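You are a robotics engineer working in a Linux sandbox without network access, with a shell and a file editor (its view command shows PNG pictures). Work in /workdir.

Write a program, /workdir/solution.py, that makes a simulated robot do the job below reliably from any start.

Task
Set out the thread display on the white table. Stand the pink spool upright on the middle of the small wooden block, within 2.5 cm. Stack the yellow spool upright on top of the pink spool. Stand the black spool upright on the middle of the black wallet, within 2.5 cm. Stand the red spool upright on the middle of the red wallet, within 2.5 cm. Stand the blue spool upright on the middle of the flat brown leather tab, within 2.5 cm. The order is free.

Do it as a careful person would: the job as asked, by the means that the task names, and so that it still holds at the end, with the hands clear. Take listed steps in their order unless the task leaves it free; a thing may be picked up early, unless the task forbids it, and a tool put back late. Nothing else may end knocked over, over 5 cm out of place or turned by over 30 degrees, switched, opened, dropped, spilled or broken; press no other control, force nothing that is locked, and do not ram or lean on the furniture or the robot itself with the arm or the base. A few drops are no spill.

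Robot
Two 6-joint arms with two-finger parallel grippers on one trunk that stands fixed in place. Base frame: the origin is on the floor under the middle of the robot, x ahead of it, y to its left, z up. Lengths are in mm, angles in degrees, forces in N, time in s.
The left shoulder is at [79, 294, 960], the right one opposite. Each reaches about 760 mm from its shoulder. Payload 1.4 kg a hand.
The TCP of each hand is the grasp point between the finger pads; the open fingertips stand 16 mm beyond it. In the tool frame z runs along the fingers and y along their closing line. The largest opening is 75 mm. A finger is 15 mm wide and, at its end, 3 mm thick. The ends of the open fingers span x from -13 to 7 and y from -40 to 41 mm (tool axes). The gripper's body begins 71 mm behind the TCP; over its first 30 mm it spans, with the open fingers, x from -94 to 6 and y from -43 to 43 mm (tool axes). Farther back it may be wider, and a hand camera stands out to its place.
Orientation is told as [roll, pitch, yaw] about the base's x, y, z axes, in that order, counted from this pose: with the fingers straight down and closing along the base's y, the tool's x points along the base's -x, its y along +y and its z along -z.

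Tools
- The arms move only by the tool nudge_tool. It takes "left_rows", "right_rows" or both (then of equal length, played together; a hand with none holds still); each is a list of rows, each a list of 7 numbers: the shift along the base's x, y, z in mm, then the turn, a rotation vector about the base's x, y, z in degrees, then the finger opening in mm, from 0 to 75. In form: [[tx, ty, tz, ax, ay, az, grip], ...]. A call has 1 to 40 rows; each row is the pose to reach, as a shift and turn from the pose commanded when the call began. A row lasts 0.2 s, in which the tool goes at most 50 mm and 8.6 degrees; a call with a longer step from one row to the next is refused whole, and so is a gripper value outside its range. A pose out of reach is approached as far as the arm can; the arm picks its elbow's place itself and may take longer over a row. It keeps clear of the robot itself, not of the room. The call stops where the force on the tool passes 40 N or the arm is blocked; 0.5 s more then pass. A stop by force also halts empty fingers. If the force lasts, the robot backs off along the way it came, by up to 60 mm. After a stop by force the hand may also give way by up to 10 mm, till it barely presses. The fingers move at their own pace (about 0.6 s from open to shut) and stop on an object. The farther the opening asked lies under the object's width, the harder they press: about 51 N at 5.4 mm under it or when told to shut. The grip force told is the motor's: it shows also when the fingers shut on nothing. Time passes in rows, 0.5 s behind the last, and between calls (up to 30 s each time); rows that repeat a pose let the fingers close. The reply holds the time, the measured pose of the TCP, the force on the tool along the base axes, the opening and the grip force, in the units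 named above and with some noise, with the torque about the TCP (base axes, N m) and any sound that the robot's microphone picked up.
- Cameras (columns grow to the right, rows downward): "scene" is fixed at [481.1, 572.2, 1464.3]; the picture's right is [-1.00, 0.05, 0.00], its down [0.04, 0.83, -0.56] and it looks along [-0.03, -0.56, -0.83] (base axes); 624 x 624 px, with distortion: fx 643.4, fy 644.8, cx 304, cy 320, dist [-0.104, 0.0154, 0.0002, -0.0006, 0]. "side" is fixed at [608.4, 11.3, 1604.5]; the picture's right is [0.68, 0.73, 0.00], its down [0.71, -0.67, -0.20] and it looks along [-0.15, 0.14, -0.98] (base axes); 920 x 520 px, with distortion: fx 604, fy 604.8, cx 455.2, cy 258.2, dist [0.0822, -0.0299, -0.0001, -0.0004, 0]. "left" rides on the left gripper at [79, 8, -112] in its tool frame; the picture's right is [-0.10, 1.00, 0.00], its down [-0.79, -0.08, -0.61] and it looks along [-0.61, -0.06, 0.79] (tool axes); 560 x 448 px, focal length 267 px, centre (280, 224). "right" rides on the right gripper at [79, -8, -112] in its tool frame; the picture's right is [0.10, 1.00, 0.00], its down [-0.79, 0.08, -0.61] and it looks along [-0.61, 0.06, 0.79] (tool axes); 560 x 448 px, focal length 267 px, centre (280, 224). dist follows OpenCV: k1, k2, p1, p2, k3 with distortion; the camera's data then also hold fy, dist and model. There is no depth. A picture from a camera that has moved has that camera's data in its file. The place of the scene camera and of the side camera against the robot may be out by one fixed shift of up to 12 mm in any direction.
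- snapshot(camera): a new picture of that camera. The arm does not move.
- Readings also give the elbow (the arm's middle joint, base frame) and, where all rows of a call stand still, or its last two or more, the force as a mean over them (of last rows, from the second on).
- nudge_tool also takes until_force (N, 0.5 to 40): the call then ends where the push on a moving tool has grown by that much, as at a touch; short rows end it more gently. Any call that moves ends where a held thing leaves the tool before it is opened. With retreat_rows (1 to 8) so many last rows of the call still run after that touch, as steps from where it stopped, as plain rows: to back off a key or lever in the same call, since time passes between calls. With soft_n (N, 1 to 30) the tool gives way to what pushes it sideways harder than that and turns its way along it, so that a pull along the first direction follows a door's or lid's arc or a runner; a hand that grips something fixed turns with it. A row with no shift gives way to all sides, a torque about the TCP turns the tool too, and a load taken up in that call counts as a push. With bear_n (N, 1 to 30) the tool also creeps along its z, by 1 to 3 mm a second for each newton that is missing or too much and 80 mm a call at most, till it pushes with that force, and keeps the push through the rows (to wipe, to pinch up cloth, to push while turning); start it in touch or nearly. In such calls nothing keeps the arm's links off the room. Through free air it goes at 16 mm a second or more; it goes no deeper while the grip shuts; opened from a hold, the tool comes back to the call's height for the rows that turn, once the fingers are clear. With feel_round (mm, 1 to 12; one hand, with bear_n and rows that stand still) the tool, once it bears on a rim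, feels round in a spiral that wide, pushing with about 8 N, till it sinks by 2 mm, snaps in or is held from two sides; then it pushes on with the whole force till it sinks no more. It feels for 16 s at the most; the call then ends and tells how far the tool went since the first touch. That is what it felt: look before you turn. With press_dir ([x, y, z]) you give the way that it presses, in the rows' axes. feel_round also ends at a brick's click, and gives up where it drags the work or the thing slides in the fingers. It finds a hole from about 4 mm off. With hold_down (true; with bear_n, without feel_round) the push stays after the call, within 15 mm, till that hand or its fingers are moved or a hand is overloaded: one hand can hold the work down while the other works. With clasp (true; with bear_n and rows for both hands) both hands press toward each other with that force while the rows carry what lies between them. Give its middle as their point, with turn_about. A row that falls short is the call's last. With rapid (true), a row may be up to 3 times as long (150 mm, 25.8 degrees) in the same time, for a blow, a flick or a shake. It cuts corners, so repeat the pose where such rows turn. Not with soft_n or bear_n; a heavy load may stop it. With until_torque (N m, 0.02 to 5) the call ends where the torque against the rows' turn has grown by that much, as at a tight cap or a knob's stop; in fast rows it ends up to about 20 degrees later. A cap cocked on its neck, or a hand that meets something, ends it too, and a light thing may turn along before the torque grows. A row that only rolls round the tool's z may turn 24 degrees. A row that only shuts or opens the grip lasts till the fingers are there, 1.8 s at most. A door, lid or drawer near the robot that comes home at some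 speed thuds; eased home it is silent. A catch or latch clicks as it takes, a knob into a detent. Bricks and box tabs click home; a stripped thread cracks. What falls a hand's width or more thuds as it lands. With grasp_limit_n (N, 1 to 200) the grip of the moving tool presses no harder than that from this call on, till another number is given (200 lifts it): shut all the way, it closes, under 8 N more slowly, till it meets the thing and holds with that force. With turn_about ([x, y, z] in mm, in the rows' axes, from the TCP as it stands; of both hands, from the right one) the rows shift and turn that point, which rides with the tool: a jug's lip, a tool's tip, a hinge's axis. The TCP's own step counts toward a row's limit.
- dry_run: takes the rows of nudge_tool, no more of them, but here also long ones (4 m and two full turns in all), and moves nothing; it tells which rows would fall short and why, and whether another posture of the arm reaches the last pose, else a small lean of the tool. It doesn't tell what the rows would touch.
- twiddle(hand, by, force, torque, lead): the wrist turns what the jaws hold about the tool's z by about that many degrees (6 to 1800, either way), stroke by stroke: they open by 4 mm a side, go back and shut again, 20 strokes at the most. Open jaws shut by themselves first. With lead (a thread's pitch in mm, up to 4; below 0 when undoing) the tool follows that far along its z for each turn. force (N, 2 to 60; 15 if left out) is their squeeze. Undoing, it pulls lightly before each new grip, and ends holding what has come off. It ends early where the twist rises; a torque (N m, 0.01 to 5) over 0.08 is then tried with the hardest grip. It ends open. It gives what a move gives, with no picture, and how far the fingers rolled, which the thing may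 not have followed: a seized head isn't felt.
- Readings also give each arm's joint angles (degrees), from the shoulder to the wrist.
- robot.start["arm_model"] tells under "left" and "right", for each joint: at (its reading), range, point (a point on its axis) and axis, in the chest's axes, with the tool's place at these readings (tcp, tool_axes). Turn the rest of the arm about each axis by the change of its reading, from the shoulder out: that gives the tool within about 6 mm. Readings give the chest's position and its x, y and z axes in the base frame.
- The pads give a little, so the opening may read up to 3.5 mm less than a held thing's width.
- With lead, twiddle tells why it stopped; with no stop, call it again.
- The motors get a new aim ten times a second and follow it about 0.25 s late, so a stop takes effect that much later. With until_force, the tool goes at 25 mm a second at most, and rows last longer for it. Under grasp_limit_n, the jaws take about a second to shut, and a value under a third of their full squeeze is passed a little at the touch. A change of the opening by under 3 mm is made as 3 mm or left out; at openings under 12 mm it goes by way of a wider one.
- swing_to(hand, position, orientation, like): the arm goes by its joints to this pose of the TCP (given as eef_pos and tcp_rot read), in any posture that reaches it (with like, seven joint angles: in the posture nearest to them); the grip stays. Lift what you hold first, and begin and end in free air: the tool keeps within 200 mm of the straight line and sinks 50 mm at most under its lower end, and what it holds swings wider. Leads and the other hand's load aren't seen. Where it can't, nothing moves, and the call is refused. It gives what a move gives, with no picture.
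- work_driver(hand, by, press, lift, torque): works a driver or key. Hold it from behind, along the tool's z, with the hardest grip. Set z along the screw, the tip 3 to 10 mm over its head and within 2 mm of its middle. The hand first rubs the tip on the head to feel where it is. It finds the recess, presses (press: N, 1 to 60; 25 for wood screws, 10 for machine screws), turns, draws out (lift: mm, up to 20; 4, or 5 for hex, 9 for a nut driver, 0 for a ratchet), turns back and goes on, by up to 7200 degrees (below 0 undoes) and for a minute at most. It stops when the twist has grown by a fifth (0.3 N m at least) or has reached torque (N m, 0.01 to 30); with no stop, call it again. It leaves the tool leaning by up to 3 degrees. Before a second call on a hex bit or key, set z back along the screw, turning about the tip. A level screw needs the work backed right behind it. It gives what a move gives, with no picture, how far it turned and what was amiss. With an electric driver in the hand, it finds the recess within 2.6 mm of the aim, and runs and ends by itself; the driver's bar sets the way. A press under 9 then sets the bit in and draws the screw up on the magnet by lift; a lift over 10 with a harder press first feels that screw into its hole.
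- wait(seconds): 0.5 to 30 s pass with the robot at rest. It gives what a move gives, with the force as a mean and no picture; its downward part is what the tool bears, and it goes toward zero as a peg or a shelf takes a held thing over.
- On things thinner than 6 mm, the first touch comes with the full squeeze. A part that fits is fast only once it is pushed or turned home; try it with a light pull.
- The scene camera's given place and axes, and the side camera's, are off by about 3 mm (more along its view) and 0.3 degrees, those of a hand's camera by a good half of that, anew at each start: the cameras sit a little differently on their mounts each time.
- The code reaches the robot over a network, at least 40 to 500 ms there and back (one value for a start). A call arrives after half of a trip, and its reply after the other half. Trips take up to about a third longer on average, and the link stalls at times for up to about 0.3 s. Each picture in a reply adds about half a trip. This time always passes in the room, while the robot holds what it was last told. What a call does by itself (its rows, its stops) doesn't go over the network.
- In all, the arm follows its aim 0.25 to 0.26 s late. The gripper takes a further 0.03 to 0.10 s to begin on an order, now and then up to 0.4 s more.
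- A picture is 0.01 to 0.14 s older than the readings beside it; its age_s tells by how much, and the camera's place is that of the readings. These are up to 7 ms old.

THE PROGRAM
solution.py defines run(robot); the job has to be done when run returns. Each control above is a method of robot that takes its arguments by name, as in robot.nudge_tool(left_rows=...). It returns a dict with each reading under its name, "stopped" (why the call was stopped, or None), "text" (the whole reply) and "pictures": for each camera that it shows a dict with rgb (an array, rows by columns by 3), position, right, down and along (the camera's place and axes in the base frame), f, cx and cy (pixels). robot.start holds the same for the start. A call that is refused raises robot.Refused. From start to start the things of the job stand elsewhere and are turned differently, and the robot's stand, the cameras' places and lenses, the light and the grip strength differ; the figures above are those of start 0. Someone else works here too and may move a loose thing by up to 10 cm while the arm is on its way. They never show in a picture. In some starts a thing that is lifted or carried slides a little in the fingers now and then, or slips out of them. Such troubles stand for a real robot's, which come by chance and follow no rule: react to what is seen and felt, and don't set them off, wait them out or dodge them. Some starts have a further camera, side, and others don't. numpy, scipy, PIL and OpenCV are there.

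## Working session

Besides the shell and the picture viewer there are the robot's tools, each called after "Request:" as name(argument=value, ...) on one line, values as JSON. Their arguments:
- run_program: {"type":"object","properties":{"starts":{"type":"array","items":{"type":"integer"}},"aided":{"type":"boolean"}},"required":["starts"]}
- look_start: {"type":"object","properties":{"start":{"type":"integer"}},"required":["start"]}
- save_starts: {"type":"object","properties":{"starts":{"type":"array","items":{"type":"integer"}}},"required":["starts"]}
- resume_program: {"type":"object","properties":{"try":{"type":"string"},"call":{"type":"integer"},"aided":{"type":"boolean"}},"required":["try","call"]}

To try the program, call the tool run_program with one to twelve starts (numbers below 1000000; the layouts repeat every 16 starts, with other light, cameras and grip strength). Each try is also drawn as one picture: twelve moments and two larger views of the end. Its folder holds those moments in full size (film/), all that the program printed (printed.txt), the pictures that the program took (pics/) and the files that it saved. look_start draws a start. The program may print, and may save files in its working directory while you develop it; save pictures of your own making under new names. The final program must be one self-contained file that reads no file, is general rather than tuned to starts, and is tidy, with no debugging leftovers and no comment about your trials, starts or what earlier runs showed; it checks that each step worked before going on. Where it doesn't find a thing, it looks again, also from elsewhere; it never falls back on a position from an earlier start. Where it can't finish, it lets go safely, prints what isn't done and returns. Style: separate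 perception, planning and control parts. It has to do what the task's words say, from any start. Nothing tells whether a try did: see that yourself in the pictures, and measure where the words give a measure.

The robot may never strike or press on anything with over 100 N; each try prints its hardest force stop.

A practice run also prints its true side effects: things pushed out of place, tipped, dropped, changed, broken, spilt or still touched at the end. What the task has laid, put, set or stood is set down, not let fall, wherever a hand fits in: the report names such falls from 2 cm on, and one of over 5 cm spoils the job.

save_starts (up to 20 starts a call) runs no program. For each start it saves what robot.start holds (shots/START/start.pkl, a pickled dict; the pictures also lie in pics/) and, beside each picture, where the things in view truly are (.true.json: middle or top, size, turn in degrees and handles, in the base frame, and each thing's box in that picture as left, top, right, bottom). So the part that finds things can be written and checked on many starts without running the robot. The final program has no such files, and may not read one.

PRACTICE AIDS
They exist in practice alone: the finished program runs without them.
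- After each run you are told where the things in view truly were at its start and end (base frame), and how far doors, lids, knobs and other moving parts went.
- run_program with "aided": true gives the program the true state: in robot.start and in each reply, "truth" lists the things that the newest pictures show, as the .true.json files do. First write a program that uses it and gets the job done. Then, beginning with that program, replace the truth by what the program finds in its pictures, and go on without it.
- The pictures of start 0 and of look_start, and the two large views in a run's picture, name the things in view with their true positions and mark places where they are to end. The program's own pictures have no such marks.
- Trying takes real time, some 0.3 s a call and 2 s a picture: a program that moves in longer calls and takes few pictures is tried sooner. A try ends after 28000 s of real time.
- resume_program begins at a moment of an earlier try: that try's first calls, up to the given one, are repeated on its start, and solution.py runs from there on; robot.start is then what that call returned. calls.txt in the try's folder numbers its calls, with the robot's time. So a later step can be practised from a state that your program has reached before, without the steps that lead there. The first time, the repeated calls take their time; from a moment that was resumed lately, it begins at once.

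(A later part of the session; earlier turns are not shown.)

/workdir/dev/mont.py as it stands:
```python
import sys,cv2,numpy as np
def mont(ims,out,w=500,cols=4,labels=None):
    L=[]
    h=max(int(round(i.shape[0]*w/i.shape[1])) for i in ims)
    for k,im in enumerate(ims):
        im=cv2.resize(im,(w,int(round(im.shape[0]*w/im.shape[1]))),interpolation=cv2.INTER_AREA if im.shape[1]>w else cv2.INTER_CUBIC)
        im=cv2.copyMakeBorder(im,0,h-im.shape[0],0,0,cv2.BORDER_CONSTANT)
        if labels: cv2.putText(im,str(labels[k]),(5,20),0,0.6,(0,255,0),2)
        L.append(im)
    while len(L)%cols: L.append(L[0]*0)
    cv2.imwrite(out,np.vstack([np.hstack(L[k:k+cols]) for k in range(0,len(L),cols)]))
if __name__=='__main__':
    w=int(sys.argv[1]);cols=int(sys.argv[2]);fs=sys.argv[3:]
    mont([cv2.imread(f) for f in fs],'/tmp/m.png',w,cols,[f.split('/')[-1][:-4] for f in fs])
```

```bash
cd /workdir/dev; cat p3_plan.py p4_ctrl.py
```

```text
# ==================================================================================================
# Planning
# ==================================================================================================

OPEN = 60.0
POOR_PLAN, NO_PLAN = 8.0, 60.0

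# The tool is to be at pose(name) @ on_spool.
Pick = namedtuple("Pick", "cost name side on_spool")
# The spool is to be at pose(base) @ on_base; the table is the base None.
Place = namedtuple("Place", "cost base on_base")


def tool_axes(pitch, yaw):
    return about(2, yaw) @ about(1, -pitch) @ FINGERS_DOWN


def lying_grasp(pitch):
    """The tool's pose on a lying spool, high enough to keep the fingertips off the table."""
    return make_pose([-7 * np.sign(pitch), 0, np.interp(pitch / DEGREE, [-70, -44], [32, 44])], tool_axes(pitch, 0))


def lattice(box, spacing):
    """Points spread over the surface of a body given by its eight corners."""
    points = box.reshape(2, 2, 2, 3)
    for axis in range(3):
        first, last = np.take(points, [0], axis), np.take(points, [-1], axis)
        count = int(np.linalg.norm(last - first, axis=-1).max() / spacing) + 2
        shares = np.linspace(0, 1, count).reshape([-1 if k == axis else 1 for k in range(4)])
        points = first + shares * (last - first)
    surface = np.ones(points.shape[:3], bool)
    surface[1:-1, 1:-1, 1:-1] = False
    return points[surface]


def hand_points(side, opening):
    return np.vstack([lattice(part, 17) for part in hand_parts(side, opening)])


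def pressure(values, free_at, full_at):
    """A cost that grows from 0 to 1 between the two values."""
    return ramp(values, free_at, full_at) ** 2


class Planner:
    """Chooses moves, grasps and routes for the world as it is believed to be.

    A grasp is told by its pitch: how far the fingers point ahead of straight down when the spool is
    upright. A lying spool that cannot be stood up from where it is gets laid in a better place first.
    """

    PITCHES = np.radians([14, 22, 30, 38, 45, 50, 54, 57, 60, 63])
    PITCHES_IF_LYING = np.radians([50, 54, 58, -40, -44, -70, -82])
    YAWS = np.radians(np.arange(-120, 121, 8))
    # x, y, z, pitch and yaw in degrees of the left hand; the right one mirrors them.
    LOOKOUTS = [(300, 250, 260, 34, -30), (290, 130, 260, 30, -10), (280, 380, 260, 30, -45)]
    CLOSER_LOOKOUTS = [(400, 150, 300, 14, -5), (400, 330, 300, 20, -55)]

    def __init__(self, world):
        self.world = world

    # ---- what is left to do

    def is_in_place(self, name, pose):
        """Whether the spool, at this pose, is over the middle of its goal."""
        goal = GOALS[name]
        offset = pose[:3, 3] - top_of(goal, self.world.pose(goal))
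        return np.linalg.norm(offset[:2]) < (STACK_RADIUS if goal in GOALS else GOAL_RADIUS) and abs(offset[2]) < 8

    def is_done(self, name):
        return (name in self.world.anchors and self.destination(name) is not None
                and not is_lying(self.world.pose(name)) and self.is_in_place(name, self.world.pose(name)))

    def undone(self):
        return [name for name in GOALS if not self.is_done(name)]

    def destination(self, name):
        """The thing that the spool can go onto now, or None if it has to wait on the table."""
        goal = GOALS[name]
        return goal if goal in self.world.anchors and (goal not in GOALS or self.is_done(goal)) else None

    def _bears_another(self, name):
        top = top_of(name, self.world.pose(name))
        return any(other != name and np.linalg.norm(pose[:3, 3] - top) < 20 and pose[2, 3] > Spool.height / 2 + 15
                   for other, pose in self.world.poses().items() if other in GOALS)

    def next_pick(self, tries):
        """The first easy move to a goal, else the best one, else a move to the table that helps on."""
        free = sorted((name for name in self.undone() if name in self.world.anchors and not self._bears_another(name)),
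                      key=lambda name: tries[name] // 2)
        picks = []
        for name in free:
            if self.destination(name):
                picks.append(self.pick(name, self.destination(name)))
                if picks[-1].cost < POOR_PLAN:
                    return picks[-1]
        if not any(pick.cost < NO_PLAN for pick in picks):
            picks = [self.pick(name, None) for name in free if self.destination(name)
                     or self.world.pose(name)[2, 3] > Spool.height / 2 or is_lying(self.world.pose(name))]
        return min((pick for pick in picks if pick.cost < NO_PLAN), default=None,
                   key=lambda pick: pick.cost + POOR_PLAN * tries[pick.name])

    # ---- grasps and places

    def pick(self, name, base):
        """The best way to take a spool so that it can then be stood on the base."""
        pose, best = self.world.pose(name), Pick(np.inf, name, None, None)
        for side in SIDES:
            for pitch in self.PITCHES_IF_LYING if is_lying(pose) else self.PITCHES:
                frames, grasp = self._grasps(side, pose, pitch)
                costs = self._cost(side, frames @ grasp, name) + pressure(abs(pitch - 0.6), 0, 0.6)
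                if costs.min() < min(best.cost, NO_PLAN):
                    cost = costs.min() + self.place(side, name, np.linalg.inv(grasp), base).cost
                    if cost < best.cost:
                        best = Pick(cost, name, side, np.linalg.inv(pose) @ frames[costs.argmin()] @ grasp)
        return best

    def _grasps(self, side, pose, pitch):
        """The frames that fit the spool as it rests, and the tool's pose in any of them."""
        if is_lying(pose):
            ends = np.array([pose, pose @ Spool.END_FOR_END])
            axes, away = unit(ends[:, :3, 2] * [1, 1, 0]), np.tile(-np.sign(pitch) * UP, (2, 1))
            return make_pose(ends[:, :3, 3], np.stack([away, np.cross(axes, away), axes], -1)), lying_grasp(pitch)
        frames = make_pose(pose[:3, 3], about(2, self.world.chains[side].bearing(pose[:3, 3]) + self.YAWS[5:-5]))
        return frames, make_pose([-1.5, 0, np.interp(pitch / DEGREE, [40, 63], [38, 45])], tool_axes(pitch, 0))

    def place(self, side, name, in_hand, base):
        """The best way to stand a spool, held like that, on the base."""
        if np.arcsin(-in_hand[0, 2]) < -58 * DEGREE:
            return Place(np.inf, base, None) if base else self._lay(side, name, in_hand)
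        chain = self.world.chains[side]
        spots, costs = self._spots_on(base, chain) if base else self._free_spots(name)
        heading = np.arctan2(-in_hand[1, 0], in_hand[1, 1])
        leans = np.radians([0, 4, 8] if base and base not in GOALS else [0])
        yaws = chain.bearing(spots)[:, None, None] + self.YAWS[:, None]
        axes = about(2, yaws.ravel()).reshape(*yaws.shape, 3, 3) @ about(1, -leans) @ about(2, -heading)
        poses = make_pose(spots[:, None, None] + np.outer(Spool.radius * np.sin(leans), UP), axes)
        costs = np.broadcast_to(costs[:, None, None] + (leans / (3 * DEGREE)) ** 2, poses.shape[:3]).ravel()
        poses = poses.reshape(-1, 4, 4)
        costs = costs + self._cost(side, poses @ np.linalg.inv(in_hand), name)
        frame = self.world.pose(base) if base else np.eye(4)
        return Place(costs.min(), base, np.linalg.inv(frame) @ poses[costs.argmin()])

    def _lay(self, side, name, in_hand):
        """The best way to lay a spool on a free spot, ready for a grasp that stands it up."""
        spots, costs = self._free_spots(name)
        yaws = self.world.chains[side].bearing(spots)[:, None] + self.YAWS[8:-8]
        poses = make_pose(np.repeat(spots, yaws.shape[1], 0), about(2, yaws.ravel())) @ Spool.LYING
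        costs = (np.repeat(costs, yaws.shape[1]) + self._cost(side, poses @ np.linalg.inv(in_hand), name)
                 + self._cost(side, poses @ lying_grasp(-40 * DEGREE), name) + POOR_PLAN)
        return Place(costs.min(), None, poses[costs.argmin()])

    def _spots_on(self, base, chain):
        """The middle of the base's top, and spots a little nearer to the arm, with their costs."""
        top = top_of(base, self.world.pose(base))
        short = np.array([0.0] if base in GOALS or SHAPES[base].size.min() < 10 else [0, 5, 9, 13, 17])
        return top - np.outer(short, about(2, chain.bearing(top))[:, 0]), (short / 8) ** 3

    def _free_spots(self, name):
        """Spots on the table with the most room round them, with their costs."""
        spots = GRID[::6, ::6].reshape(-1, 3)
        spots = spots[spots[:, 0] > self.world.clutter.front_edge + 40]
        room = np.minimum(self.world.room(spots + UP, [name]), self.world.clutter.distance(spots))
        middle = np.mean([pose[:2, 3] for pose in self.world.poses().values()], axis=0)
        costs = (30 * pressure(room, 60, 20) + 2 * pressure(spots[:, 0], 500, 700)
                 + np.linalg.norm(spots[:, :2] - middle, axis=1) / 150)
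        best = np.argsort(costs)[:16]
        return spots[best], costs[best]

    # ---- reach and room

    def _forearm(self, side, joints):
        links = self.world.links(side, joints)
        return links[:, 2:] + np.linspace(0, 1, 8)[:, None] * (links[:, 1:2] - links[:, 2:])

    def _room_to_other_hand(self, side, points):
        other = SIDES[side == "left"]
        centres = place_points(self.world.tool(other), np.array([[0, 0, -50], [20, 0, -130], [-70, 0, -170]]))
        return np.min([np.linalg.norm(points - centre, axis=-1) for centre in centres], axis=0) - 85

    def _cost(self, side, tools, name):
        """How hard each tool pose is to reach, and how near things come to the hand and its camera's view."""
        world, chain = self.world, self.world.chains[side]
        joints, short = world.joints_for(side, tools)
        costs, reached = np.full(len(tools), np.inf), short < 0.5
        joints, tools = joints[reached], tools[reached]
        hand = place_points(tools, hand_points(side, OPEN))
        sight = place_points(tools, np.outer(np.linspace(0.2, 1, 9), world.mounts[side][:3, 3]))
        room = np.minimum(world.room(hand, [name]).min(-1), world.room(self._forearm(side, joints), [name]).min(-1) - 35)
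        slack = np.minimum(joints - chain.low, chain.high - joints)[:, [0, 1, 3, 4, 5]].min(-1)
        costs[reached] = (12 * pressure(joints[:, 2], 50 * DEGREE, chain.low[2]) + 4 * pressure(slack, 10 * DEGREE, 0)
                          + ((joints[:, 3] / 1.2) ** 2 + (joints[:, 5] / 1.6) ** 2)
                          + 8 * pressure(room, 24, 4) + NO_PLAN * ramp(room, 5, 0)
                          + 4 * pressure(hand[..., 2].min(-1), 22, 4) + NO_PLAN * ramp(hand[..., 2].min(-1), 4, 0)
                          + 8 * pressure(world.room(sight, [name]).min(-1), 20, 0)
                          + 8 * pressure(world.clutter.distance(hand).min(-1), 20, 0)
                          + 20 * pressure(self._room_to_other_hand(side, hand[:, ::5]).min(-1), 40, -20))
        return costs

    # ---- routes

    def lookout(self, side, variant=0):
        """A pose from which the hand's camera sees the table; variant 0 keeps out of the fixed cameras' way."""
        way = 1 if side == "left" else -1
        poses = [make_pose([x, way * y, z], tool_axes(pitch * DEGREE, way * yaw * DEGREE))
                 for x, y, z, pitch, yaw in self.LOOKOUTS + self.CLOSER_LOOKOUTS]
        if variant:
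            return poses[-variant]
        return min(poses[:len(self.LOOKOUTS)], key=lambda pose: self._things_hidden(side, pose))

    def _things_hidden(self, side, tool):
        world = self.world
        links = np.vstack([world.links(side, world.joints_for(side, tool, world.chains[side].zero)[0]), tool[:3, 3]])
        arm = np.linspace(links[:-1], links[1:], 10).reshape(-1, 1, 3)
        return sum(np.linalg.norm(arm - np.linspace(eye, middle_of(name, pose), 40), axis=-1).min() < 75
                   for eye in world.fixed_cameras.values() for name, pose in world.poses().items())

    def line(self, side, joints, end):
        """Postures that take the tool on a straight line from a posture to the end pose."""
        start = self.world.tool(side, joints)
        step = displacement(start, end)
        shares = np.linspace(0, 1, int(np.linalg.norm(step * [1, 1, 1, 300, 300, 300]) / 8) + 2)
        return np.vstack([joints, self.world.joints_for(side, displaced(start, np.outer(shares[1:], step)), joints)[0]])

    def route(self, side, end):
        """Legs of postures to the end: straight up, across just high enough to clear everything, and down."""
        world, joints = self.world, self.world.joints[side]
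        points = hand_points(side, world.openings[side])
        if side in world.held:
            points = np.vstack([points, place_points(world.held[side].in_hand, SHAPES[world.held[side].name].hull)])
        for level in np.arange(60, 340, 10):
            over_start, over_end = (raised(pose, max(0, level - pose[2, 3])) for pose in (world.tool(side), end))
            up = self.line(side, joints, over_start)
            down = self.line(side, world.joints_for(side, end, world.chains[side].zero)[0], over_end)[::-1]
            across = np.linspace(up[-1], down[0], 30)
            swept = place_points(world.tool(side, across), points)
            if (swept[..., 2].min() > Spool.height + 12 and world.room(swept, []).min() > 22
                    and world.room(self._forearm(side, across), []).min() > 45
                    and world.clutter.distance(swept).min() > 10):
                break
        return [up, across, down]


# ==================================================================================================
# Control
# ==================================================================================================

class Setback(Exception):
    """A step did not go as planned: the job backs off, looks afresh and goes on from there."""


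def miss(pose, aim):
    """How far a pose is off its aim, counting a degree as a millimetre."""
    step = displacement(pose, aim)
    return max(np.linalg.norm(step[:3]), np.linalg.norm(step[3:]) / DEGREE)


class Hand:
    """Takes one arm through postures, making up for the friction in its joints."""

    MOST_ROWS = 39

    def __init__(self, robot, world, side):
        self.robot, self.world, self.side, self.chain = robot, world, side, world.chains[side]
        self.command, self.lead, self.opening = world.joints[side], np.zeros(6), 75.0

    def follow(self, legs, pace):
        """Goes along legs of postures, at up to pace mm a row."""
        path = np.vstack([self._timed(leg, pace) for leg in legs])
        for first in range(0, len(path), self.MOST_ROWS):
            self._play(path[first:first + self.MOST_ROWS])

    def grip(self, opening):
        self.opening = opening
        self._send(np.zeros((2, 6)))

    def is_holding(self):
        return abs(self.world.openings[self.side] - (2 * Spool.radius - 2)) < 5

    def _timed(self, leg, pace):
        """One posture for each row, easing in and out; a nearly straight elbow has to bend slowly."""
        tools = self.chain.forward(leg)[0]
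        steps, bends = displacement(tools[:-1], tools[1:]), np.abs(np.diff(leg, axis=0)) / DEGREE
        rows = np.max([np.linalg.norm(steps[:, :3], axis=1) / pace,
                       np.linalg.norm(steps[:, 3:], axis=1) / DEGREE / (pace / 6), bends.max(1) / 6,
                       bends[:, 2] / np.interp(leg[1:, 2] / DEGREE, [32, 45, 70], [0.6, 1.5, 6])], axis=0)
        times = np.append(0, np.cumsum(rows))
        shares = np.linspace(0, 1, int(1.5 * times[-1]) + 2)[1:]
        return np.column_stack([np.interp(times[-1] * shares ** 2 * (3 - 2 * shares), times, joint) for joint in leg.T])

    def _friction(self, joints):
        """How far each joint trails its command; the shoulder's share grows with the load on it."""
        reach = np.linalg.norm((self.chain.forward(joints)[0][:3, 3] - self.chain.points[0])[:2])
        return 0.85 * np.radians([0.2, np.interp(reach, [350, 620], [0.52, 0.88]), 0.33, 0.32, 0.24, 0.2])

    def _play(self, path):
        previous = self.world.joints[self.side]
        offset, commands = self.command - previous - self.lead, [self.command]
        for joints in [*path, path[-1]]:
            friction = self._friction(joints)
            self.lead = np.clip(self.lead + 6 * (joints - previous), -friction, friction)
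            commands.append(joints + offset + self.lead)
            previous = joints
        poses = self.chain.forward(np.array(commands))[0]
        self.command = commands[-1]
        self._send(displacement(poses[0], poses[1:]))

    def _send(self, steps):
        rows = [[*step[:3].tolist(), *np.degrees(step[3:]).tolist(), self.opening] for step in steps]
        try:
            reply = self.robot.nudge_tool(**{self.side + "_rows": rows})
            trouble = reply["stopped"]
        except self.robot.Refused as refusal:
            reply, trouble = self.robot.wait(seconds=0.5), refusal
        self.world.take_readings(reply)
        if trouble:
            self.command, self.lead = self.world.joints[self.side], np.zeros(6)
            raise Setback(f"the {self.side} hand was stopped: {trouble}")


class Job:
    """Moves the spools one by one, looking before and after each step."""

    MOST_MOVES = 24
    FAST, CAREFUL, SLOW, GENTLE = 36, 26, 10, 4

    def __init__(self, robot):
        self.robot, self.world = robot, World(robot.start)
        self.planner = Planner(self.world)
        self.hands = {side: Hand(robot, self.world, side) for side in SIDES}
        self.tries, self.deliveries, self.shaken = Counter(), 0, False

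    def run(self):
        self.world.survey(self._views(self.robot.start["pictures"]))
        for _ in range(self.MOST_MOVES):
            if self.attempt(self.move_a_spool) is False:
                break
        else:
            for _ in range(3):
                if self.attempt(self.wind_up):
                    break
        self.report()

    def attempt(self, step):
        """Gives what the step gives, or None after a setback."""
        try:
            if self.shaken:
                self.shaken = False
                self.back_off()
            return step()
        except Setback as setback:
            print(f"Setback: {setback}.")
            self.shaken = True

    def move_a_spool(self):
        """Gives False when there is nothing more that can be done."""
        if not self.world.held:
            pick = self.choose()
            if pick is None:
                return False
            self.tries[pick.name] += 1
            self.deliveries = 0
            self.take(pick)
        self.deliver(*self.world.held)
        return True

    def wind_up(self):
        for side in list(self.world.held):
            self.put_aside(side)
        self.take_stock(0)
        return True

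    def report(self):
        for name in self.planner.undone():
            print(f"Not done: the {name} does not stand on the {GOALS[name]}.")
        if not self.planner.undone():
            print("All five spools stand in their places.")

    # ---- looking

    def _views(self, pictures):
        return [self.world.view(camera, pictures[camera])
                for camera in [*self.world.fixed_cameras, *SIDES] if camera in pictures]

    def _shoot(self, cameras):
        return self._views({camera: self.robot.snapshot(camera=camera)["pictures"][camera] for camera in cameras})

    def survey(self):
        self.world.survey(self._shoot([*self.world.fixed_cameras, *SIDES]))

    def take_stock(self, variant):
        for side in sorted(SIDES, key=lambda side: -self.world.tool(side)[0, 3]):
            self.go(side, self.planner.lookout(side, variant), self.FAST)
        self.survey()

    def choose(self):
        """Finds the things from the lookouts and plans a move; looks from elsewhere if any is missing."""
        self.take_stock(0)
        if len(self.world.anchors) < len(SHAPES):
            for variant in (1, 2):
                self.take_stock(variant)
                if len(self.world.anchors) == len(SHAPES):
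                    break
            self.take_stock(0)
        return self.planner.next_pick(self.tries)

    def look(self, side, watched):
        """Takes a close look with the hand's camera; the watched thing has to be where it is expected."""
        if side in self.world.held and not self.hands[side].is_holding():
            raise Setback(f"the {self.world.held[side].name} has left the hand")
        matches = self.world.look(*self._shoot([side]), watched)
        if watched and matches[watched].score < GOOD_MATCH and matches[watched].seen > 0.15:
            self.world.forget(watched)
            raise Setback(f"the {watched} is not where it was")

    # ---- moving

    def go(self, side, pose, pace):
        if miss(self.world.tool(side), pose) > 20:
            self.hands[side].follow(self.planner.route(side, pose), pace)

    def move(self, side, pose, pace):
        self.hands[side].follow([self.planner.line(side, self.world.joints[side], pose)], pace)

    def rise(self, side, height):
        self.move(side, raised(self.world.tool(side), height), self.SLOW)

    def home_in(self, side, watched, aim, within):
        """Moves to aim(), which follows from the estimate, and looks, till the hand is seen to be there."""
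        for _ in range(4):
            for _ in range(4):
                if miss(self.world.tool(side), aim()) > 0.7 * within:
                    self.move(side, aim(), self.SLOW)
            self.look(side, watched)
            if miss(self.world.tool(side), aim()) < within:
                return
        if miss(self.world.tool(side), aim()) > 3 * within:
            raise Setback(f"the {side} hand does not get to its aim")

    def take(self, pick):
        world, hand, name, side = self.world, self.hands[pick.side], pick.name, pick.side
        print(f"Taking the {name} with the {side} hand.")

        def aim(height):
            return lambda: raised(world.pose(name) @ pick.on_spool, height)

        hand.opening = OPEN
        self.go(side, aim(75)(), self.FAST)
        self.look(side, name)
        self.home_in(side, name, aim(45), 5)
        if is_lying(world.pose(name)):
            self.home_in(side, name, aim(12), 3)
        self.home_in(side, name, aim(0), 2.5)
        hand.grip(2 * Spool.radius + 8)
        hand.grip(2 * Spool.radius - 12)
        if not hand.is_holding():
            raise Setback(f"the fingers did not close on the {name}")
        world.grasp(side, name)
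        self.rise(side, 12)
        self.look(side, None)

    def deliver(self, side):
        """Stands the held spool on its goal or, where that cannot be reached, on a free spot."""
        name, in_hand, _ = self.world.held[side]
        self.deliveries += 1
        place = self.planner.place(side, name, in_hand, self.planner.destination(name))
        if place.cost < NO_PLAN and self.deliveries < 5:
            self.stand(side, place)
        else:
            self.put_aside(side)

    def put_aside(self, side):
        name, in_hand, _ = self.world.held[side]
        self.stand(side, self.planner.place(side, name, in_hand, None))

    def stand(self, side, place):
        world, (name, planned_hold, _) = self.world, self.world.held[side]
        print(f"Setting the {name} on the {place.base or 'table'}.")

        def target():
            return (world.pose(place.base) if place.base else np.eye(4)) @ place.on_base

        def aim(height):
            def tool():
                if miss(world.held[side].in_hand, planned_hold) > 12:
                    raise Setback(f"the {name} has slid in the fingers")
                return raised(target() @ np.linalg.inv(world.held[side].in_hand), height)
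            return tool

        within = 2 if place.base in GOALS else 5
        self.go(side, aim(38)(), self.CAREFUL)
        self.look(side, place.base)
        self.home_in(side, place.base, aim(12), within)
        self.lower(side, place.base, target)
        if place.base and not self.planner.is_in_place(name, world.load_pose(side)):
            raise Setback(f"the {name} has come down off the middle")
        self.hands[side].grip(2 * Spool.radius + 6)
        world.release(side)
        self.hands[side].grip(OPEN)
        self.rise(side, 55)
        self.look(side, None)

    def lower(self, side, base, target):
        """Lowers the held spool till it is seen to be down, or is nearly there and sinks no more."""
        world, hull = self.world, SHAPES[self.world.held[side].name].hull

        def gap():
            return place_points(world.load_pose(side), hull)[:, 2].min() - place_points(target(), hull)[:, 2].min()

        for _ in range(5):
            before = gap()
            self.move(side, raised(world.tool(side), 0.5 - before), self.GENTLE)
            sunk = before - gap()
            self.look(side, base)
            if gap() < 2.8 or (gap() < 5 and sunk < 0.3 * before):
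                return
        raise Setback("the spool does not come down")

    def back_off(self):
        """Keeps hold of a spool that is still in the hand and looks round; frees an empty hand."""
        for side, hand in self.hands.items():
            if side in self.world.held and not hand.is_holding():
                del self.world.held[side]
            if side not in self.world.held and hand.opening < OPEN:
                hand.grip(OPEN)
        for side in self.world.held:
            self.rise(side, 30)
        self.survey()


def run(robot):
    Job(robot).run()
```

```bash
cd /workdir/dev; cat dbg_tail.py; cat passive.py; cat calls.py; ls /workdir; ls /workdir/tries | tail -30
```

```text
# ---- development recorder
import pickle as _pk, time as _tm, traceback as _tb
np.set_printoptions(suppress=True, precision=1, linewidth=200)
_T = []
def _p(*a): _T.append(' '.join(map(str, a)))
_print = print
def print(*a): _print(*a); _p(*a)
_ab = lambda k: k[:3] + k.split()[1][0]
class _Rec:
    def __init__(s, robot):
        s.r, s.start, s.Refused, s.log = robot, robot.start, robot.Refused, [('start', {}, robot.start)]
        if _DROP: s.start = {**s.start, 'pictures': {c: p for c, p in s.start['pictures'].items() if c != 'side'}}; s.log = [('start', {}, s.start)]
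    def __getattr__(s, k):
        f = getattr(s.r, k)
        def g(**a):
            try: r = f(**a)
            except s.Refused as e:
                s.log.append((k, a, e)); raise
            s.log.append((k, a, r)); return r
        return g
def _trace(job):
    w = job.world; look = w.look; see = w.see_load; log = job.robot.log; survey = w.survey
    def a(view, watched):
        m = look(view, watched)
        _p('   [%d] %s tcp %s' % (len(log) - 1, view.camera, w.tool(view.camera)[:3, 3]), ' '.join('%s:%d/%d' % (_ab(k), 99 * x.score, 99 * x.seen) for k, x in m.items() if x.seen > 0.05))
        return m
    def s(view):
        before = w.held[view.camera][1]; ok = see(view); d = displacement(before, w.held[view.camera][1])
        _p('      load', ok, d[:3], np.degrees(d[3:]), 'width', w.openings[view.camera]); return ok
    def sv(views):
        before = w.poses(); survey(views); now = w.poses()
        _p('   [%d] survey' % (len(log) - 1), 'missing', [_ab(k) for k in SHAPES if k not in now], 'new', {_ab(k): [*v[:3, 3].round().tolist(), round(tilt(v))] for k, v in now.items() if k not in before or np.linalg.norm((v - before[k])[:3, 3]) > 8})
    w.look, w.see_load, w.survey = a, s, sv
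    take = job.take
    def t(p):
        tool = w.pose(p.name) @ p.on_spool
        _p('PICK cost %.1f pitch %.0f yaw %.0f' % (p.cost, np.degrees(np.arcsin(np.cross(tool[:3, 1], UP) @ tool[:3, 2])), np.degrees(np.arctan2(-tool[0, 1], tool[1, 1]))), 'table', w.mean[0].round(1))
        return take(p)
    job.take = t
    home = job.home_in
    def h(side, watched, aim, within):
        n = len(log); home(side, watched, aim, within); d = displacement(w.tool(side), aim())
        _p('      homed', len(log) - n, 'calls, miss', d[:3], np.degrees(d[3:]), 'elbow %.0f' % np.degrees(w.joints[side][2]))
    job.home_in = h
    lower = job.lower
    def l(side, base, target):
        n = len(log); lower(side, base, target); p = w.load_pose(side)
        _p('      lowered', len(log) - n, 'calls, off target', (p - target())[:3, 3], 'tilt %.1f' % np.degrees(tilt(p)))
    job.lower = l
    _HOOK(job)
def _HOOK(job): pass
_DROP = False
def run(robot):
    rec = _Rec(robot); t = _tm.process_time()
    try:
        job = Job(rec); _trace(job); job.run()
        _p('END', {_ab(k): v[:3, 3].round().tolist() for k, v in job.world.poses().items()})
    except Exception:
        print(_tb.format_exc())
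    print('cpu', round(_tm.process_time() - t), 'calls', len(rec.log))
    strip = lambda r: {**r, 'pictures': {c: {k: v for k, v in p.items() if k != 'rgb'} for c, p in r.get('pictures', {}).items()}} if isinstance(r, dict) else str(r)
    _pk.dump([(k, a, strip(r)) for k, a, r in rec.log], open('log.pkl', 'wb')); open('trace.txt', 'w').write('\n'.join(_T) + '\n')
"""passive.py RUN... : feeds a logged run to the current World and compares with the truth. DRAW=call,call V=1"""
import sys,os,time,numpy as np,cv2,logs,data
from mont import mont
exec(open(os.environ.get('SRC','/workdir/dev/clean.py')).read())
np.set_printoptions(suppress=True,precision=1,linewidth=220)
NAME={'block':'wooden block','tab':'leather tab',**{c:c+' spool' for c in ['blue','yellow','pink','red','black']}}
ab=lambda k:k[:3]+k.split()[1][0]
def draw(w,v,z=2):
    im=cv2.resize(np.clip(v.raw[...,::-1],0,255).astype(np.uint8),None,fx=z,fy=z,interpolation=cv2.INTER_CUBIC)
    cs,_=cv2.findContours(cv2.resize(v.hidden,None,fx=z,fy=z,interpolation=0),cv2.RETR_LIST,1);cv2.drawContours(im,cs,-1,(255,120,0),1)
    items=list(w.poses().items())+[(l[0],w.tool(s)@l[1]) for s,l in w.held.items() if s==v.camera]
    for n,p in items:
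        if not v.shows(n,p): continue
        keep=v.hidden
        if n not in w.anchors: v.hidden=np.zeros_like(keep);w._hide_arm(v,v.camera)
        mk=w.masks(v,n,p); v.hidden=keep
        for q in v.outline(n,p)[1]:
            if np.abs(q).max()<3000: cv2.circle(im,tuple(np.round((q+.5)*z-.5).astype(int)),1,(0,255,0),-1)
        pts,nor,miss,_=find_edges(v,n,p,mk,5)
        for q in v.project(pts)+nor*miss[:,None]: cv2.circle(im,tuple(np.round((q+.5)*z-.5).astype(int)),1,(255,0,255),-1)
    return im
class Truth:
    def __init__(s,start): s.T={NAME.get(k,k):v for k,v in data.truth(start%16).items()}
    def update(s,things):
        from scipy.optimize import linear_sum_assignment as lsa
        for kind in ('spool','wallet','block','tab'):
            L=[t for t in things if kind in t['name'] and 'centre' in t]; N=[n for n in s.T if kind in n]
            if L:
                C=np.array([[np.linalg.norm(np.subtract(t['centre'],s.T[n]['centre']))**.5 for n in N] for t in L])
                for i,j in zip(*lsa(C)): s.T[N[j]]=L[i]
    def __getitem__(s,n): return np.array(s.T[n]['centre'])-[0,0,650]
def replay(run,hook=None,want=(),verbose=0,stop=10**9):
    log=logs.load(run); w=World(log[0][2]); tr=Truth(int(run.split('start')[1])); tr.update(log[0][2].get('truth',[])); ims={}; out=[]
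    order=[*w.fixed_cameras,*SIDES]; w.survey([w.view(c,log[0][2]['pictures'][c]) for c in order]); pend=None; last=None
    for k,(n,a,r) in enumerate(log):
        if k==0 or isinstance(r,str): continue
        if k>stop or (want and k>max(want)+3): break
        tr.update(r.get('truth',[]))
        if n!='snapshot':
            s='left' if 'left_rows' in a else 'right'; g=a[s+'_rows'][-1][6] if n=='nudge_tool' else None
            w.take_readings(r); holding=abs(w.openings[s]-28)<5
            if g is not None and g<25 and s not in w.held and holding:
                w.grasp(s,min((x for x in w.anchors if x in GOALS),key=lambda x:np.linalg.norm(middle_of(x,w.pose(x))-w.tool(s)[:3,3])))
            elif s in w.held and not holding:
                last=w.held[s][0]
                if g and g>30: w.release(s); out.append((k,'release',last,tr[last]-tr[GOALS[last]]))
                else: del w.held[s]
            continue
        c=a['camera']; pic=r['pictures'][c]
        if c=='scene': pend={}
        if pend is not None:
            pend[c]=(k,pic)
            if c!='right': continue
            views=[w.view(x,p) for x,(_,p) in pend.items()]; t=time.time(); w.survey(views)
            err={x:middle_of(x,w.pose(x))-tr[x] for x in w.anchors}; m=np.median(list(err.values()),0)
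            bad={ab(x):(e-m).round() for x,e in err.items() if np.linalg.norm(e-m)>7}; miss=[ab(x) for x in SHAPES if x not in w.anchors and x not in [l[0] for l in w.held.values()]]
            if bad or miss or verbose: print(run,k,'survey %.1fs'%(time.time()-t),'missing',miss,'off',bad)
            for v,(kk,_) in zip(views,pend.values()):
                if kk in want: ims[kk]=draw(w,v)
            if hook: hook(k,w,views,tr)
            pend=None; continue
        v=w.view(c,pic); held=w.held[c][0] if c in w.held else None
        near=min((x for x in w.anchors if x in GOALS),key=lambda x:np.linalg.norm((w.pose(x)[:2,3]-w.tool(c)[:2,3])),default=None)
        watched=(GOALS[held] if GOALS[held] in w.anchors else None) if held else near
        if watched and np.linalg.norm(w.pose(watched)[:2,3]-w.tool(c)[:2,3])>60: watched=None
        m=w.look(v,watched)
        if k in want: ims[k]=draw(w,v)
        if hook: hook(k,w,[v],tr)
        if watched and m[watched].score<GOOD_MATCH and (m[watched].seen>.15 or verbose): print(run,k,'doubt',ab(watched),np.array(m[watched])*100)
        if held and watched:
            p=w.tool(c)@w.held[c][1]; e=middle_of(held,p)-middle_of(watched,w.pose(watched))-(tr[held]-tr[watched]); h=tr[held][2]-28-tr[watched][2]-SHAPES[watched].height/2
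            out.append((k,'place',held,e,h,np.degrees(tilt(p)),tr.T[held].get('tilt',0)))
            if verbose: print(k,ab(held),'err',e,'height %.0f tilt %.1f true %.0f'%out[-1][4:],'match %.2f/%.2f'%m[watched])
    if ims: mont(list(ims.values()),'/tmp/m.png',int(os.environ.get('W',800)),int(os.environ.get('C',2)),[str(k) for k in ims])
    return out
def one(run):
    return replay(run,want=[int(x) for x in os.environ.get('DRAW','').split(',') if x],verbose=int(os.environ.get('V',0)),stop=int(os.environ.get('STOP',10**9)))
if __name__=='__main__':
    from multiprocessing import Pool
    cv2.setNumThreads(1)
    with Pool(2) as p: R=p.map(one,sys.argv[1:],1)
    for name in GOALS:
        rows=[]
        for out in R:
            for i,o in enumerate(out):
                if o[1]=='release' and o[2]==name and i and out[i-1][1]=='place': rows.append([*out[i-1][3],*out[i-1][4:]])
        if rows: print(ab(name),'last look: err xyz, height, tilt, true tilt:',' | '.join(' '.join('%.0f'%x for x in r) for r in rows),' mean',np.mean(rows,0))
import sys,pickle,numpy as np
np.set_printoptions(suppress=True,precision=1,linewidth=220)
log=pickle.load(open('/workdir/runs/'+sys.argv[1]+'/log.pkl','rb'))
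for k in range(int(sys.argv[2]),int(sys.argv[3])+1):
    n,a,r=log[k]
    if n!='nudge_tool':
        print(k,n,a.get('camera',''), [ (t['name'][:12],t.get('centre')) for t in r.get('truth',[]) if 'spool' in t['name'] and len(sys.argv)>4]); continue
    s='left' if 'left_rows' in a else 'right'; rows=np.array(a[s+'_rows'])
    if isinstance(r,str): print(k,r); continue
    print(k,s[0],len(rows),rows[-1],'->',np.array(r[s+'_eef_pos']),np.array(r[s+'_tcp_rot']),'J',np.array(r[s+'_joint angles'])[[0,1,3,4,5,6]],'F',np.array(r[s+'_ft_force']).round(),r[s+'_grip_width'],(r['stopped'] or '')[:40])
__pycache__
dev
pics
runs
shots
solution.py
start0ls: cannot access '/workdir/tries': No such file or directory
```

```bash
cd /workdir; ls runs | tail -24; cat runs/015_start37/trace.txt | sed -n 1,80p; cd dev; python3 calls.py 015_start37 44 78
```

```text
011_start2
012_start2
012_start7
013_start2
014_start0
014_start10
014_start11
014_start2
014_start25
014_start28
014_start29
014_start31
015_start32
015_start33
015_start34
015_start35
015_start36
015_start37
015_start38
015_start39
015_start40
015_start45
015_start46
015_start47
   [0] survey missing [] new {'woob': [551.0, 216.0, -0.0, 0], 'redw': [646.0, -60.0, 0.0, 0], 'blaw': [672.0, 55.0, -0.0, 0], 'leat': [440.0, -155.0, -0.0, 0], 'reds': [525.0, -69.0, 0.0, 0], 'blas': [511.0, 60.0, 0.0, 0], 'blus': [420.0, -75.0, -0.0, 0], 'pins': [413.0, 97.0, 0.0, 0], 'yels': [420.0, 17.0, 0.0, 0]}
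   [6] survey missing [] new {}
PICK cost 0.2 pitch 45 yaw 26 table -0.5
Taking the red spool with the right hand.
   [8] right tcp [523.5 -71.5 112. ] woob:74/74 redw:92/88 blaw:93/99 reds:94/99 blas:93/99
   [10] right tcp [521.6 -68.   85.1] woob:82/72 redw:91/79 blaw:92/92 reds:95/99 blas:95/99
      homed 2 calls, miss [ 1.4 -1.3 -0.5] [ 0.  -0.3 -0.3] elbow 103
   [12] right tcp [524.1 -69.   39.9] woob:69/47 redw:85/48 blaw:83/22 reds:88/69 blas:88/99 blus:89/62
      homed 2 calls, miss [-0.3 -0.8 -0.2] [ 0.2 -0.  -0.2] elbow 101
      load True [ 1.4  0.3 -0.8] [ 0.1  1.  -0.1] width 28.6
   [16] right tcp [521.3 -71.5  45.9] woob:79/62 redw:91/59 blaw:88/23 blas:89/99 blus:89/44
Setting the red spool on the red wallet.
      load True [ 1.1 -0.2 -0.7] [-0.1  1.3  0.1] width 28.3
   [18] right tcp [649.4 -53.3 106.5] woob:75/16 redw:91/54 blaw:91/99
      load True [-0.4  0.1  0.4] [-0.1 -0.5  0.2] width 28.3
   [20] right tcp [649.3 -59.9  75.5] woob:79/15 redw:88/81 blaw:91/98
      homed 2 calls, miss [-0.6  1.4 -1.1] [-0.1  0.3 -0. ] elbow 60
      load True [-1.6  0.3  1.2] [-0.  -1.4  0. ] width 28.3
   [22] right tcp [649.5 -59.8  63.6] woob:77/15 redw:90/88 blaw:91/95
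      lowered 2 calls, off target [ 2.8 -0.8  1.6] tilt 1.5
   [26] right tcp [647.5 -60.8 110.4] woob:76/17 redw:91/43 blaw:92/99 reds:91/66
   [31] survey missing [] new {}
PICK cost 0.5 pitch 50 yaw 4 table -0.1
Taking the black spool with the left hand.
   [33] left tcp [510.4  69.  113.3] woob:89/60 redw:92/89 blaw:92/86 blas:93/99 reds:90/93
   [35] left tcp [507.8  59.7  87.7] woob:89/65 redw:90/90 blaw:90/48 blas:96/99 reds:86/99
      homed 2 calls, miss [ 0.   1.  -1.7] [ 0.2  0.2 -0.1] elbow 106
   [38] left tcp [506.8  60.9  40.1] woob:64/11 redw:83/46 blaw:84/26 blas:78/63 pins:91/72 yels:95/55 reds:85/60
      homed 3 calls, miss [0.6 0.4 1. ] [-0.1  0.3  0.4] elbow 104
      load True [0.  0.1 0.6] [ 0.1 -0.2 -0.1] width 28.0
   [42] left tcp [506.4  61.5  50.5] woob:79/32 redw:83/52 blaw:85/16 pins:95/90 yels:94/50 reds:89/99
Setting the black spool on the black wallet.
      load True [ 0.8  0.1 -1.2] [-0.1  1.1  0.1] width 28.0
   [44] left tcp [667.9  53.7 105. ] redw:90/41 blaw:94/53 reds:91/89
      load True [-0.3 -0.2 -0.3] [ 0.3 -0.7 -0.3] width 28.0
   [46] left tcp [670.2  59.   71.6] redw:92/50 blaw:71/89 reds:90/95
      homed 2 calls, miss [-0.7 -2.8  1.8] [ 0.1 -0.  -0.2] elbow 51
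      load True [ 0.5  0.1 -3.7] [-0.3  4.1  0.4] width 28.0
   [48] left tcp [671.2  58.8  63.4] redw:91/52 blaw:76/92 reds:88/95
      load True [-7.4  0.1 -4.6] [-0.  -1.3  0. ] width 28.0
   [50] left tcp [672.8  58.1  63.8] redw:92/51 blaw:78/94 reds:87/90
      load True [ 1.1 -0.1  3.6] [ 0.1 -2.2 -0.1] width 28.0
   [52] left tcp [678.3  55.9  63.3] redw:91/52 blaw:82/86 reds:86/76
      load True [ 0.4  0.1 -1.2] [-0.1  1.2  0.1] width 28.0
   [54] left tcp [683.6  53.7  63.3] redw:91/51 blaw:81/78 reds:85/63
      load True [ 2.  -0.1  4.9] [-0.1 -3.3  0.1] width 28.0
   [56] left tcp [688.8  51.9  63.3] redw:92/49 blaw:78/72 reds:86/49
      lowered 10 calls, off target [25.9 -2.1  5.5] tilt 6.4
Setback: the black spool has come down off the middle.
      load True [ 1.8  0.  -1.2] [ 0.1  2.9 -0.1] width 28.0
   [61] survey missing ['blas'] new {}
Setting the black spool on the black wallet.
      load True [2.1 0.1 2.1] [ 0.1 -0.4 -0.1] width 28.0
   [63] left tcp [664.4  56.3  97.7] redw:91/41 blaw:93/59 reds:90/59
      load True [-0.2 -0.   0.3] [ 0.1 -0.5 -0.1] width 28.0
   [68] left tcp [670.3  58.3  76.7] redw:91/48 blaw:90/81 reds:87/47
      homed 5 calls, miss [-1.4 -1.2 -2.9] [ 0.1  0.5 -0.1] elbow 49
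      load True [-7.4  0.  -8.6] [-0.1  2.5  0.2] width 28.0
   [70] left tcp [672.3  58.5  63.9] redw:90/50 blaw:65/98 reds:87/44
      load True [1.5 0.  2. ] [ 0.  -0.6 -0. ] width 28.0
   [72] left tcp [678.   56.4  63.2] redw:91/51 blaw:89/93 reds:81/34
      load True [ 1.7 -0.1  2.4] [ 0.  -0.8 -0. ] width 28.0
   [74] left tcp [683.7  53.9  63.4] redw:91/51 blaw:86/84 reds:79/28
      load True [ 1.1 -0.1  1.7] [ 0.2 -1.  -0.2] width 28.0
   [76] left tcp [686.9  52.7  63.4] redw:90/52 blaw:82/80 reds:79/24
      lowered 8 calls, off target [19.7  0.4  5.8] tilt 4.7
   [80] left tcp [671.3  60.8  85.9] redw:91/46 blaw:93/65 reds:86/32 blas:79/99
   [85] survey missing [] new {'blaw': [682.0, 51.0, -0.0, 0]}
PICK cost 0.1 pitch 38 yaw -46 table -1.2
Taking the blue spool with the left hand.
   [87] left tcp [412.2 -67.5 104.9] redw:89/87 blaw:90/30 leat:87/64 blus:94/99 reds:91/89
   [89] left tcp [417.6 -74.   84.1] redw:88/88 blaw:88/22 leat:86/64 blus:94/99 yels:77/8 reds:92/96
      homed 2 calls, miss [-0.6  0.9 -1.1] [0.1 0.5 0.2] elbow 98
   [93] left tcp [416.8 -72.3  37.4] redw:83/63 leat:76/35 blus:91/99 yels:94/99 reds:85/99
      homed 4 calls, miss [ 0.2 -1.1  0.6] [-0.2 -0.  -0.2] elbow 96
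      load True [0.3 0.4 0.7] [ 0.1  0.3 -0.1] width 28.3
   [97] left tcp [415.4 -70.   46.5] redw:84/88 blaw:81/18 leat:89/58 yels:94/87 reds:88/99
Setting the blue spool on the leather tab.
      load True [ 1.1 -0.3 -1.2] [-0.1  0.2  0.1] width 28.3
   [99] left tcp [ 436.4 -149.3   78.2] redw:84/13 leat:94/96
44 snapshot left []
45 l 6 [  3.4   3.7 -31.1   0.3  -1.1   0.3  18. ] -> [672.4  59.2 720.2] [  1.2 -50.7  -6.2] J [ 24.5  78.   50.9   2.2 105.2  11.9] F [-7.  3.  3.] 28.0 
46 snapshot left []
47 l 5 [-0.1  0.1 -9.7 -0.  -0.  -0.  18. ] -> [673.8  58.5 711.9] [  1.  -51.   -6.1] J [ 24.5  79.5  49.8   1.4 105.2  11.9] F [-6.  3.  2.] 28.0 
48 snapshot left []
49 l 2 [-0.   0.  -2.4 -0.  -0.  -0.  18. ] -> [675.7  57.5 712.5] [  0.8 -51.4  -5.9] J [ 24.5  79.8  49.3   1.2 105.2  11.9] F [-2.  1.  1.] 28.0 
50 snapshot left []
51 l 6 [ -0.2   0.1 -11.9  -0.   -0.   -0.   18. ] -> [679.7  55.  711.6] [  0.  -52.9  -5.3] J [ 24.6  80.6  48.9  -0.8 105.3  11.9] F [-12.   5.   6.] 28.0 
52 snapshot left []
53 l 5 [-0.3  0.1 -8.6 -0.  -0.  -0.  18. ] -> [685.5  52.8 711.7] [ -0.6 -54.1  -4.8] J [ 24.5  82.   46.8  -1.3 105.3  11.9] F [-3.  2.  4.] 28.0 
54 snapshot left []
55 l 5 [-0.3  0.2 -9.  -0.  -0.  -0.  18. ] -> [691.1  51.3 711.3] [ -1.5 -55.6  -4.1] J [ 24.5  83.1  45.7  -3.  105.3  11.8] F [-6.  3.  8.] 28.0 
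56 snapshot left []
57 l 6 [ 3.1 -1.4 41.5 -0.2 -0.4 -0.  18. ] -> [679.9  56.6 713.3] [  0.4 -52.7  -5.6] J [ 24.5  80.5  48.7  -0.2 105.3  11.7] F [ 3. -2. -2.] 28.0 
58 snapshot scene []
59 snapshot side []
60 snapshot left []
61 snapshot right []
62 l 10 [-12.1  -4.   22.3   0.3   0.5   7.7  18. ] -> [665.5  53.7 746.5] [  1.2 -51.1   0.9] J [ 26.5  74.7  51.    6.9 112.2  18.2] F [-6.  2.  2.] 28.0 
63 snapshot left []
64 l 5 [  6.2   4.6 -24.   -0.1  -0.9   0.8  18. ] -> [667.5  56.8 719.6] [  1.4 -51.2   1.6] J [ 26.3  79.   48.8   5.  112.7  18.5] F [-6.  4.  3.] 28.0 
65 l 2 [ 5.8 -1.8 10.7 -0.4 -1.3 -0.6 18. ] -> [673.9  56.3 725.2] [  0.7 -52.8   2. ] J [ 26.2  79.   48.3   3.7 112.8  18.1] F [ 4. -2. -1.] 28.0 
66 l 2 [-4.   3.3 -0.7  0.1  1.3  0.4 18. ] -> [667.9  60.5 716.8] [  1.7 -51.4   1.5] J [ 26.1  79.   49.5   4.1 112.8  18.3] F [ 5. -2. -2.] 28.0 
67 l 3 [ 7.4 -3.  13.5 -0.5 -1.4 -0.3 18. ] -> [673.5  58.2 726.9] [  0.9 -52.1   2.1] J [ 26.   78.8  47.8   5.  112.6  18.2] F [ 4. -4. -3.] 28.0 
68 snapshot left []
69 l 7 [ -4.    1.9 -29.7   0.4   0.9  -0.   18. ] -> [674.9  58.  713.3] [  0.6 -52.4   2.4] J [ 25.9  81.2  46.3   3.9 112.6  18.3] F [-5.  3.  2.] 28.0 
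70 snapshot left []
71 l 6 [ -0.2   0.1 -12.3   0.   -0.   -0.   18. ] -> [680.2  56.2 712.3] [ -0.5 -53.6   3.3] J [ 25.9  82.5  44.8   2.7 112.6  18.3] F [-7.  3.  5.] 28.0 
72 snapshot left []
73 l 5 [-0.3  0.1 -9.4  0.  -0.  -0.  18. ] -> [685.7  53.7 712. ] [ -1.7 -54.9   4.3] J [ 25.9  83.8  43.    1.8 112.6  18.3] F [-5.  2.  5.] 28.0 
74 snapshot left []
75 l 4 [-0.2  0.1 -6.4  0.  -0.  -0.  18. ] -> [688.4  52.4 712. ] [ -2.5 -55.7   5. ] J [ 25.9  84.4  42.4   0.9 112.7  18.3] F [-6.  2.  5.] 28.0 
76 snapshot left []
77 l 2 [ 0.  0.  0.  0.  0.  0. 36.] -> [684.5  54.1 701.3] [ -1.4 -54.6   4.1] J [ 25.9  85.4  42.    1.4 112.7  18.3] F [-4.  1.  3.] 35.8 
78 l 2 [ 0.  0.  0.  0.  0.  0. 60.] -> [679.7  56.7 692. ] [ -0.2 -53.4   3.1] J [ 25.9  86.1  42.    2.2 112.7  18.3] F [-5.  2.  2.] 59.9 
```

```bash
cd /workdir/dev; export OMP_NUM_THREADS=1; DRAW=46,48,50,70 STOP=72 W=760 C=2 python3 passive.py 015_start37 2>&1 | tail -5; cat logs.py; cat bench.py; cat mkbench.py
```

```text
reds last look: err xyz, height, tilt, true tilt: 0 1 1 0 2 2  mean [0.1 1.  1.1 0.5 1.5 2. ]
import pickle,glob,cv2,numpy as np
def load(run):
    d='/workdir/runs/'+run; log=pickle.load(open(d+'/log.pkl','rb'))
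    files=iter([f for f in sorted(glob.glob(d+'/pics/*.png'),key=lambda f:int(f.split('/')[-1].split('_')[0])) if '/000_' not in f])
    for k,(n,a,r) in enumerate(log):
        for c,p in (r.get('pictures',{}) if isinstance(r,dict) else {}).items():
            f=next(files) if k else d+'/pics/000_%s.png'%c; assert f.endswith(c+'.png'),(f,c,k)
            p['rgb']=cv2.imread(f)[...,::-1].copy()
    return log
from passive import *
import pickle,glob
def get(f):
    run,k,st,held,vs=pickle.load(open(f,'rb')); w=World.__new__(World); w.__dict__.update(st); w.held={s:Load(*l) for s,l in held.items()}; views=[]
    for d in vs:
        v=View.__new__(View); v.__dict__.update(d); v.raw=v.raw.astype(np.float32); v.balance(w.whites[v.camera]); views.append(v)
    return w,views
def test(f):
    w,views=get(f); out=[]
    if os.environ.get('DROP'): views=[v for v in views if v.camera!='side']
    for n in [x for x in w.anchors if x in GOALS]:
        true=w.pose(n); s=w._support(n,true,views); per=' '.join('%3d/%2d'%tuple(99*np.array(w.match(v,n,true,3))) for v in views)
        keep=w.anchors.pop(n); good,bad=[-1],[(-1,None,0)]
        for i,post in enumerate(SHAPES[n].postures()):
            for p in [p for v in views for p in w._candidates(v,n,post)]:
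                x=w._support(n,p,views); d=middle_of(n,p)-middle_of(n,true)
                if np.linalg.norm(d)<12 and abs(tilt(p)-tilt(true))<.5: good.append(x)
                else: bad.append((x,middle_of(n,p).round(),i))
        w.anchors[n]=keep; b=max(bad,key=lambda x:x[0]); out.append((f[11:-4],ab(n),s,max(good),b[0],b[1],b[2],per,middle_of(n,true).round()))
    return out
if __name__=='__main__':
    from multiprocessing import Pool
    cv2.setNumThreads(1); fs=sorted(sum([glob.glob('/tmp/bench/'+a+'.pkl') for a in sys.argv[1:]],[]))[::int(os.environ.get('STEP',1))]
    with Pool(2) as p: R=sum(p.map(test,fs,1),[])
    for r in R:
        if r[2]<.3 or r[3]<.3 or r[4]>.25 or os.environ.get('V'): print('%s %s true %.2f found %.2f false %.2f %s %d | %s at %s'%r)
    for n in map(ab,GOALS):
        A=np.array([r[2:5] for r in R if r[1]==n]); print(n,'true q',np.percentile(A[:,0],[0,10,50]).round(2).tolist(),'found',np.percentile(A[:,1],[0,10,50]).round(2).tolist(),'false',np.percentile(A[:,2],[50,90,100]).round(2).tolist())
"""stores surveys with all things at their true places"""
from passive import *
import pickle,copy
def make(run):
    got=[]; seen=set()
    def hook(k,w,views,tr):
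        if len(views)<2: return
        held=[l[0] for l in w.held.values()]
        off=np.median([middle_of(x,w.pose(x))-tr[x] for x in w.anchors],0)*[1,1,0]; fix=False
        for n in SHAPES:
            if n in held: continue
            if n not in w.anchors or np.linalg.norm(middle_of(n,w.pose(n))-off-tr[n])>8:
                t=tr.T[n]
                if n in GOALS and t['tilt']>45:
                    w.put(n,make_pose(tr[n]+off-15*UP,about(2,np.radians(t['yaw'])))@SHAPES[n].postures()[1][0],2)
                else: w.put(n,make_pose(tr[n]+off-SHAPES[n].height/2*UP,about(2,np.radians(t['yaw']))),2)
                fix=True
        if fix:
            for v in views: w.absorb(v)
        key=(tuple(np.round(np.concatenate([tr[n] for n in SHAPES])/10)),tuple(np.round(w.tool('left')[:3,3]/60)))
        if key in seen or (sum(s[0]==key[0] for s in seen)>=2): return
        seen.add(key); vs=[]
        for v in views:
            d=dict(v.__dict__); d.update(raw=v.raw.astype(np.uint8),rgb=None,light=None,hsv=None,layers={}); vs.append(d)
        st={a:copy.deepcopy(b) for a,b in w.__dict__.items() if a not in('chains','clutter','held')}
        pickle.dump((run,k,st,{s:tuple(l) for s,l in w.held.items()},vs),open(f'/tmp/bench/{run}_{k:03d}.pkl','wb'))
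    replay(run,hook)
if __name__=='__main__':
    from multiprocessing import Pool
    os.makedirs('/tmp/bench',exist_ok=True); cv2.setNumThreads(1)
    with Pool(2) as p: p.map(make,sys.argv[1:],1)
```

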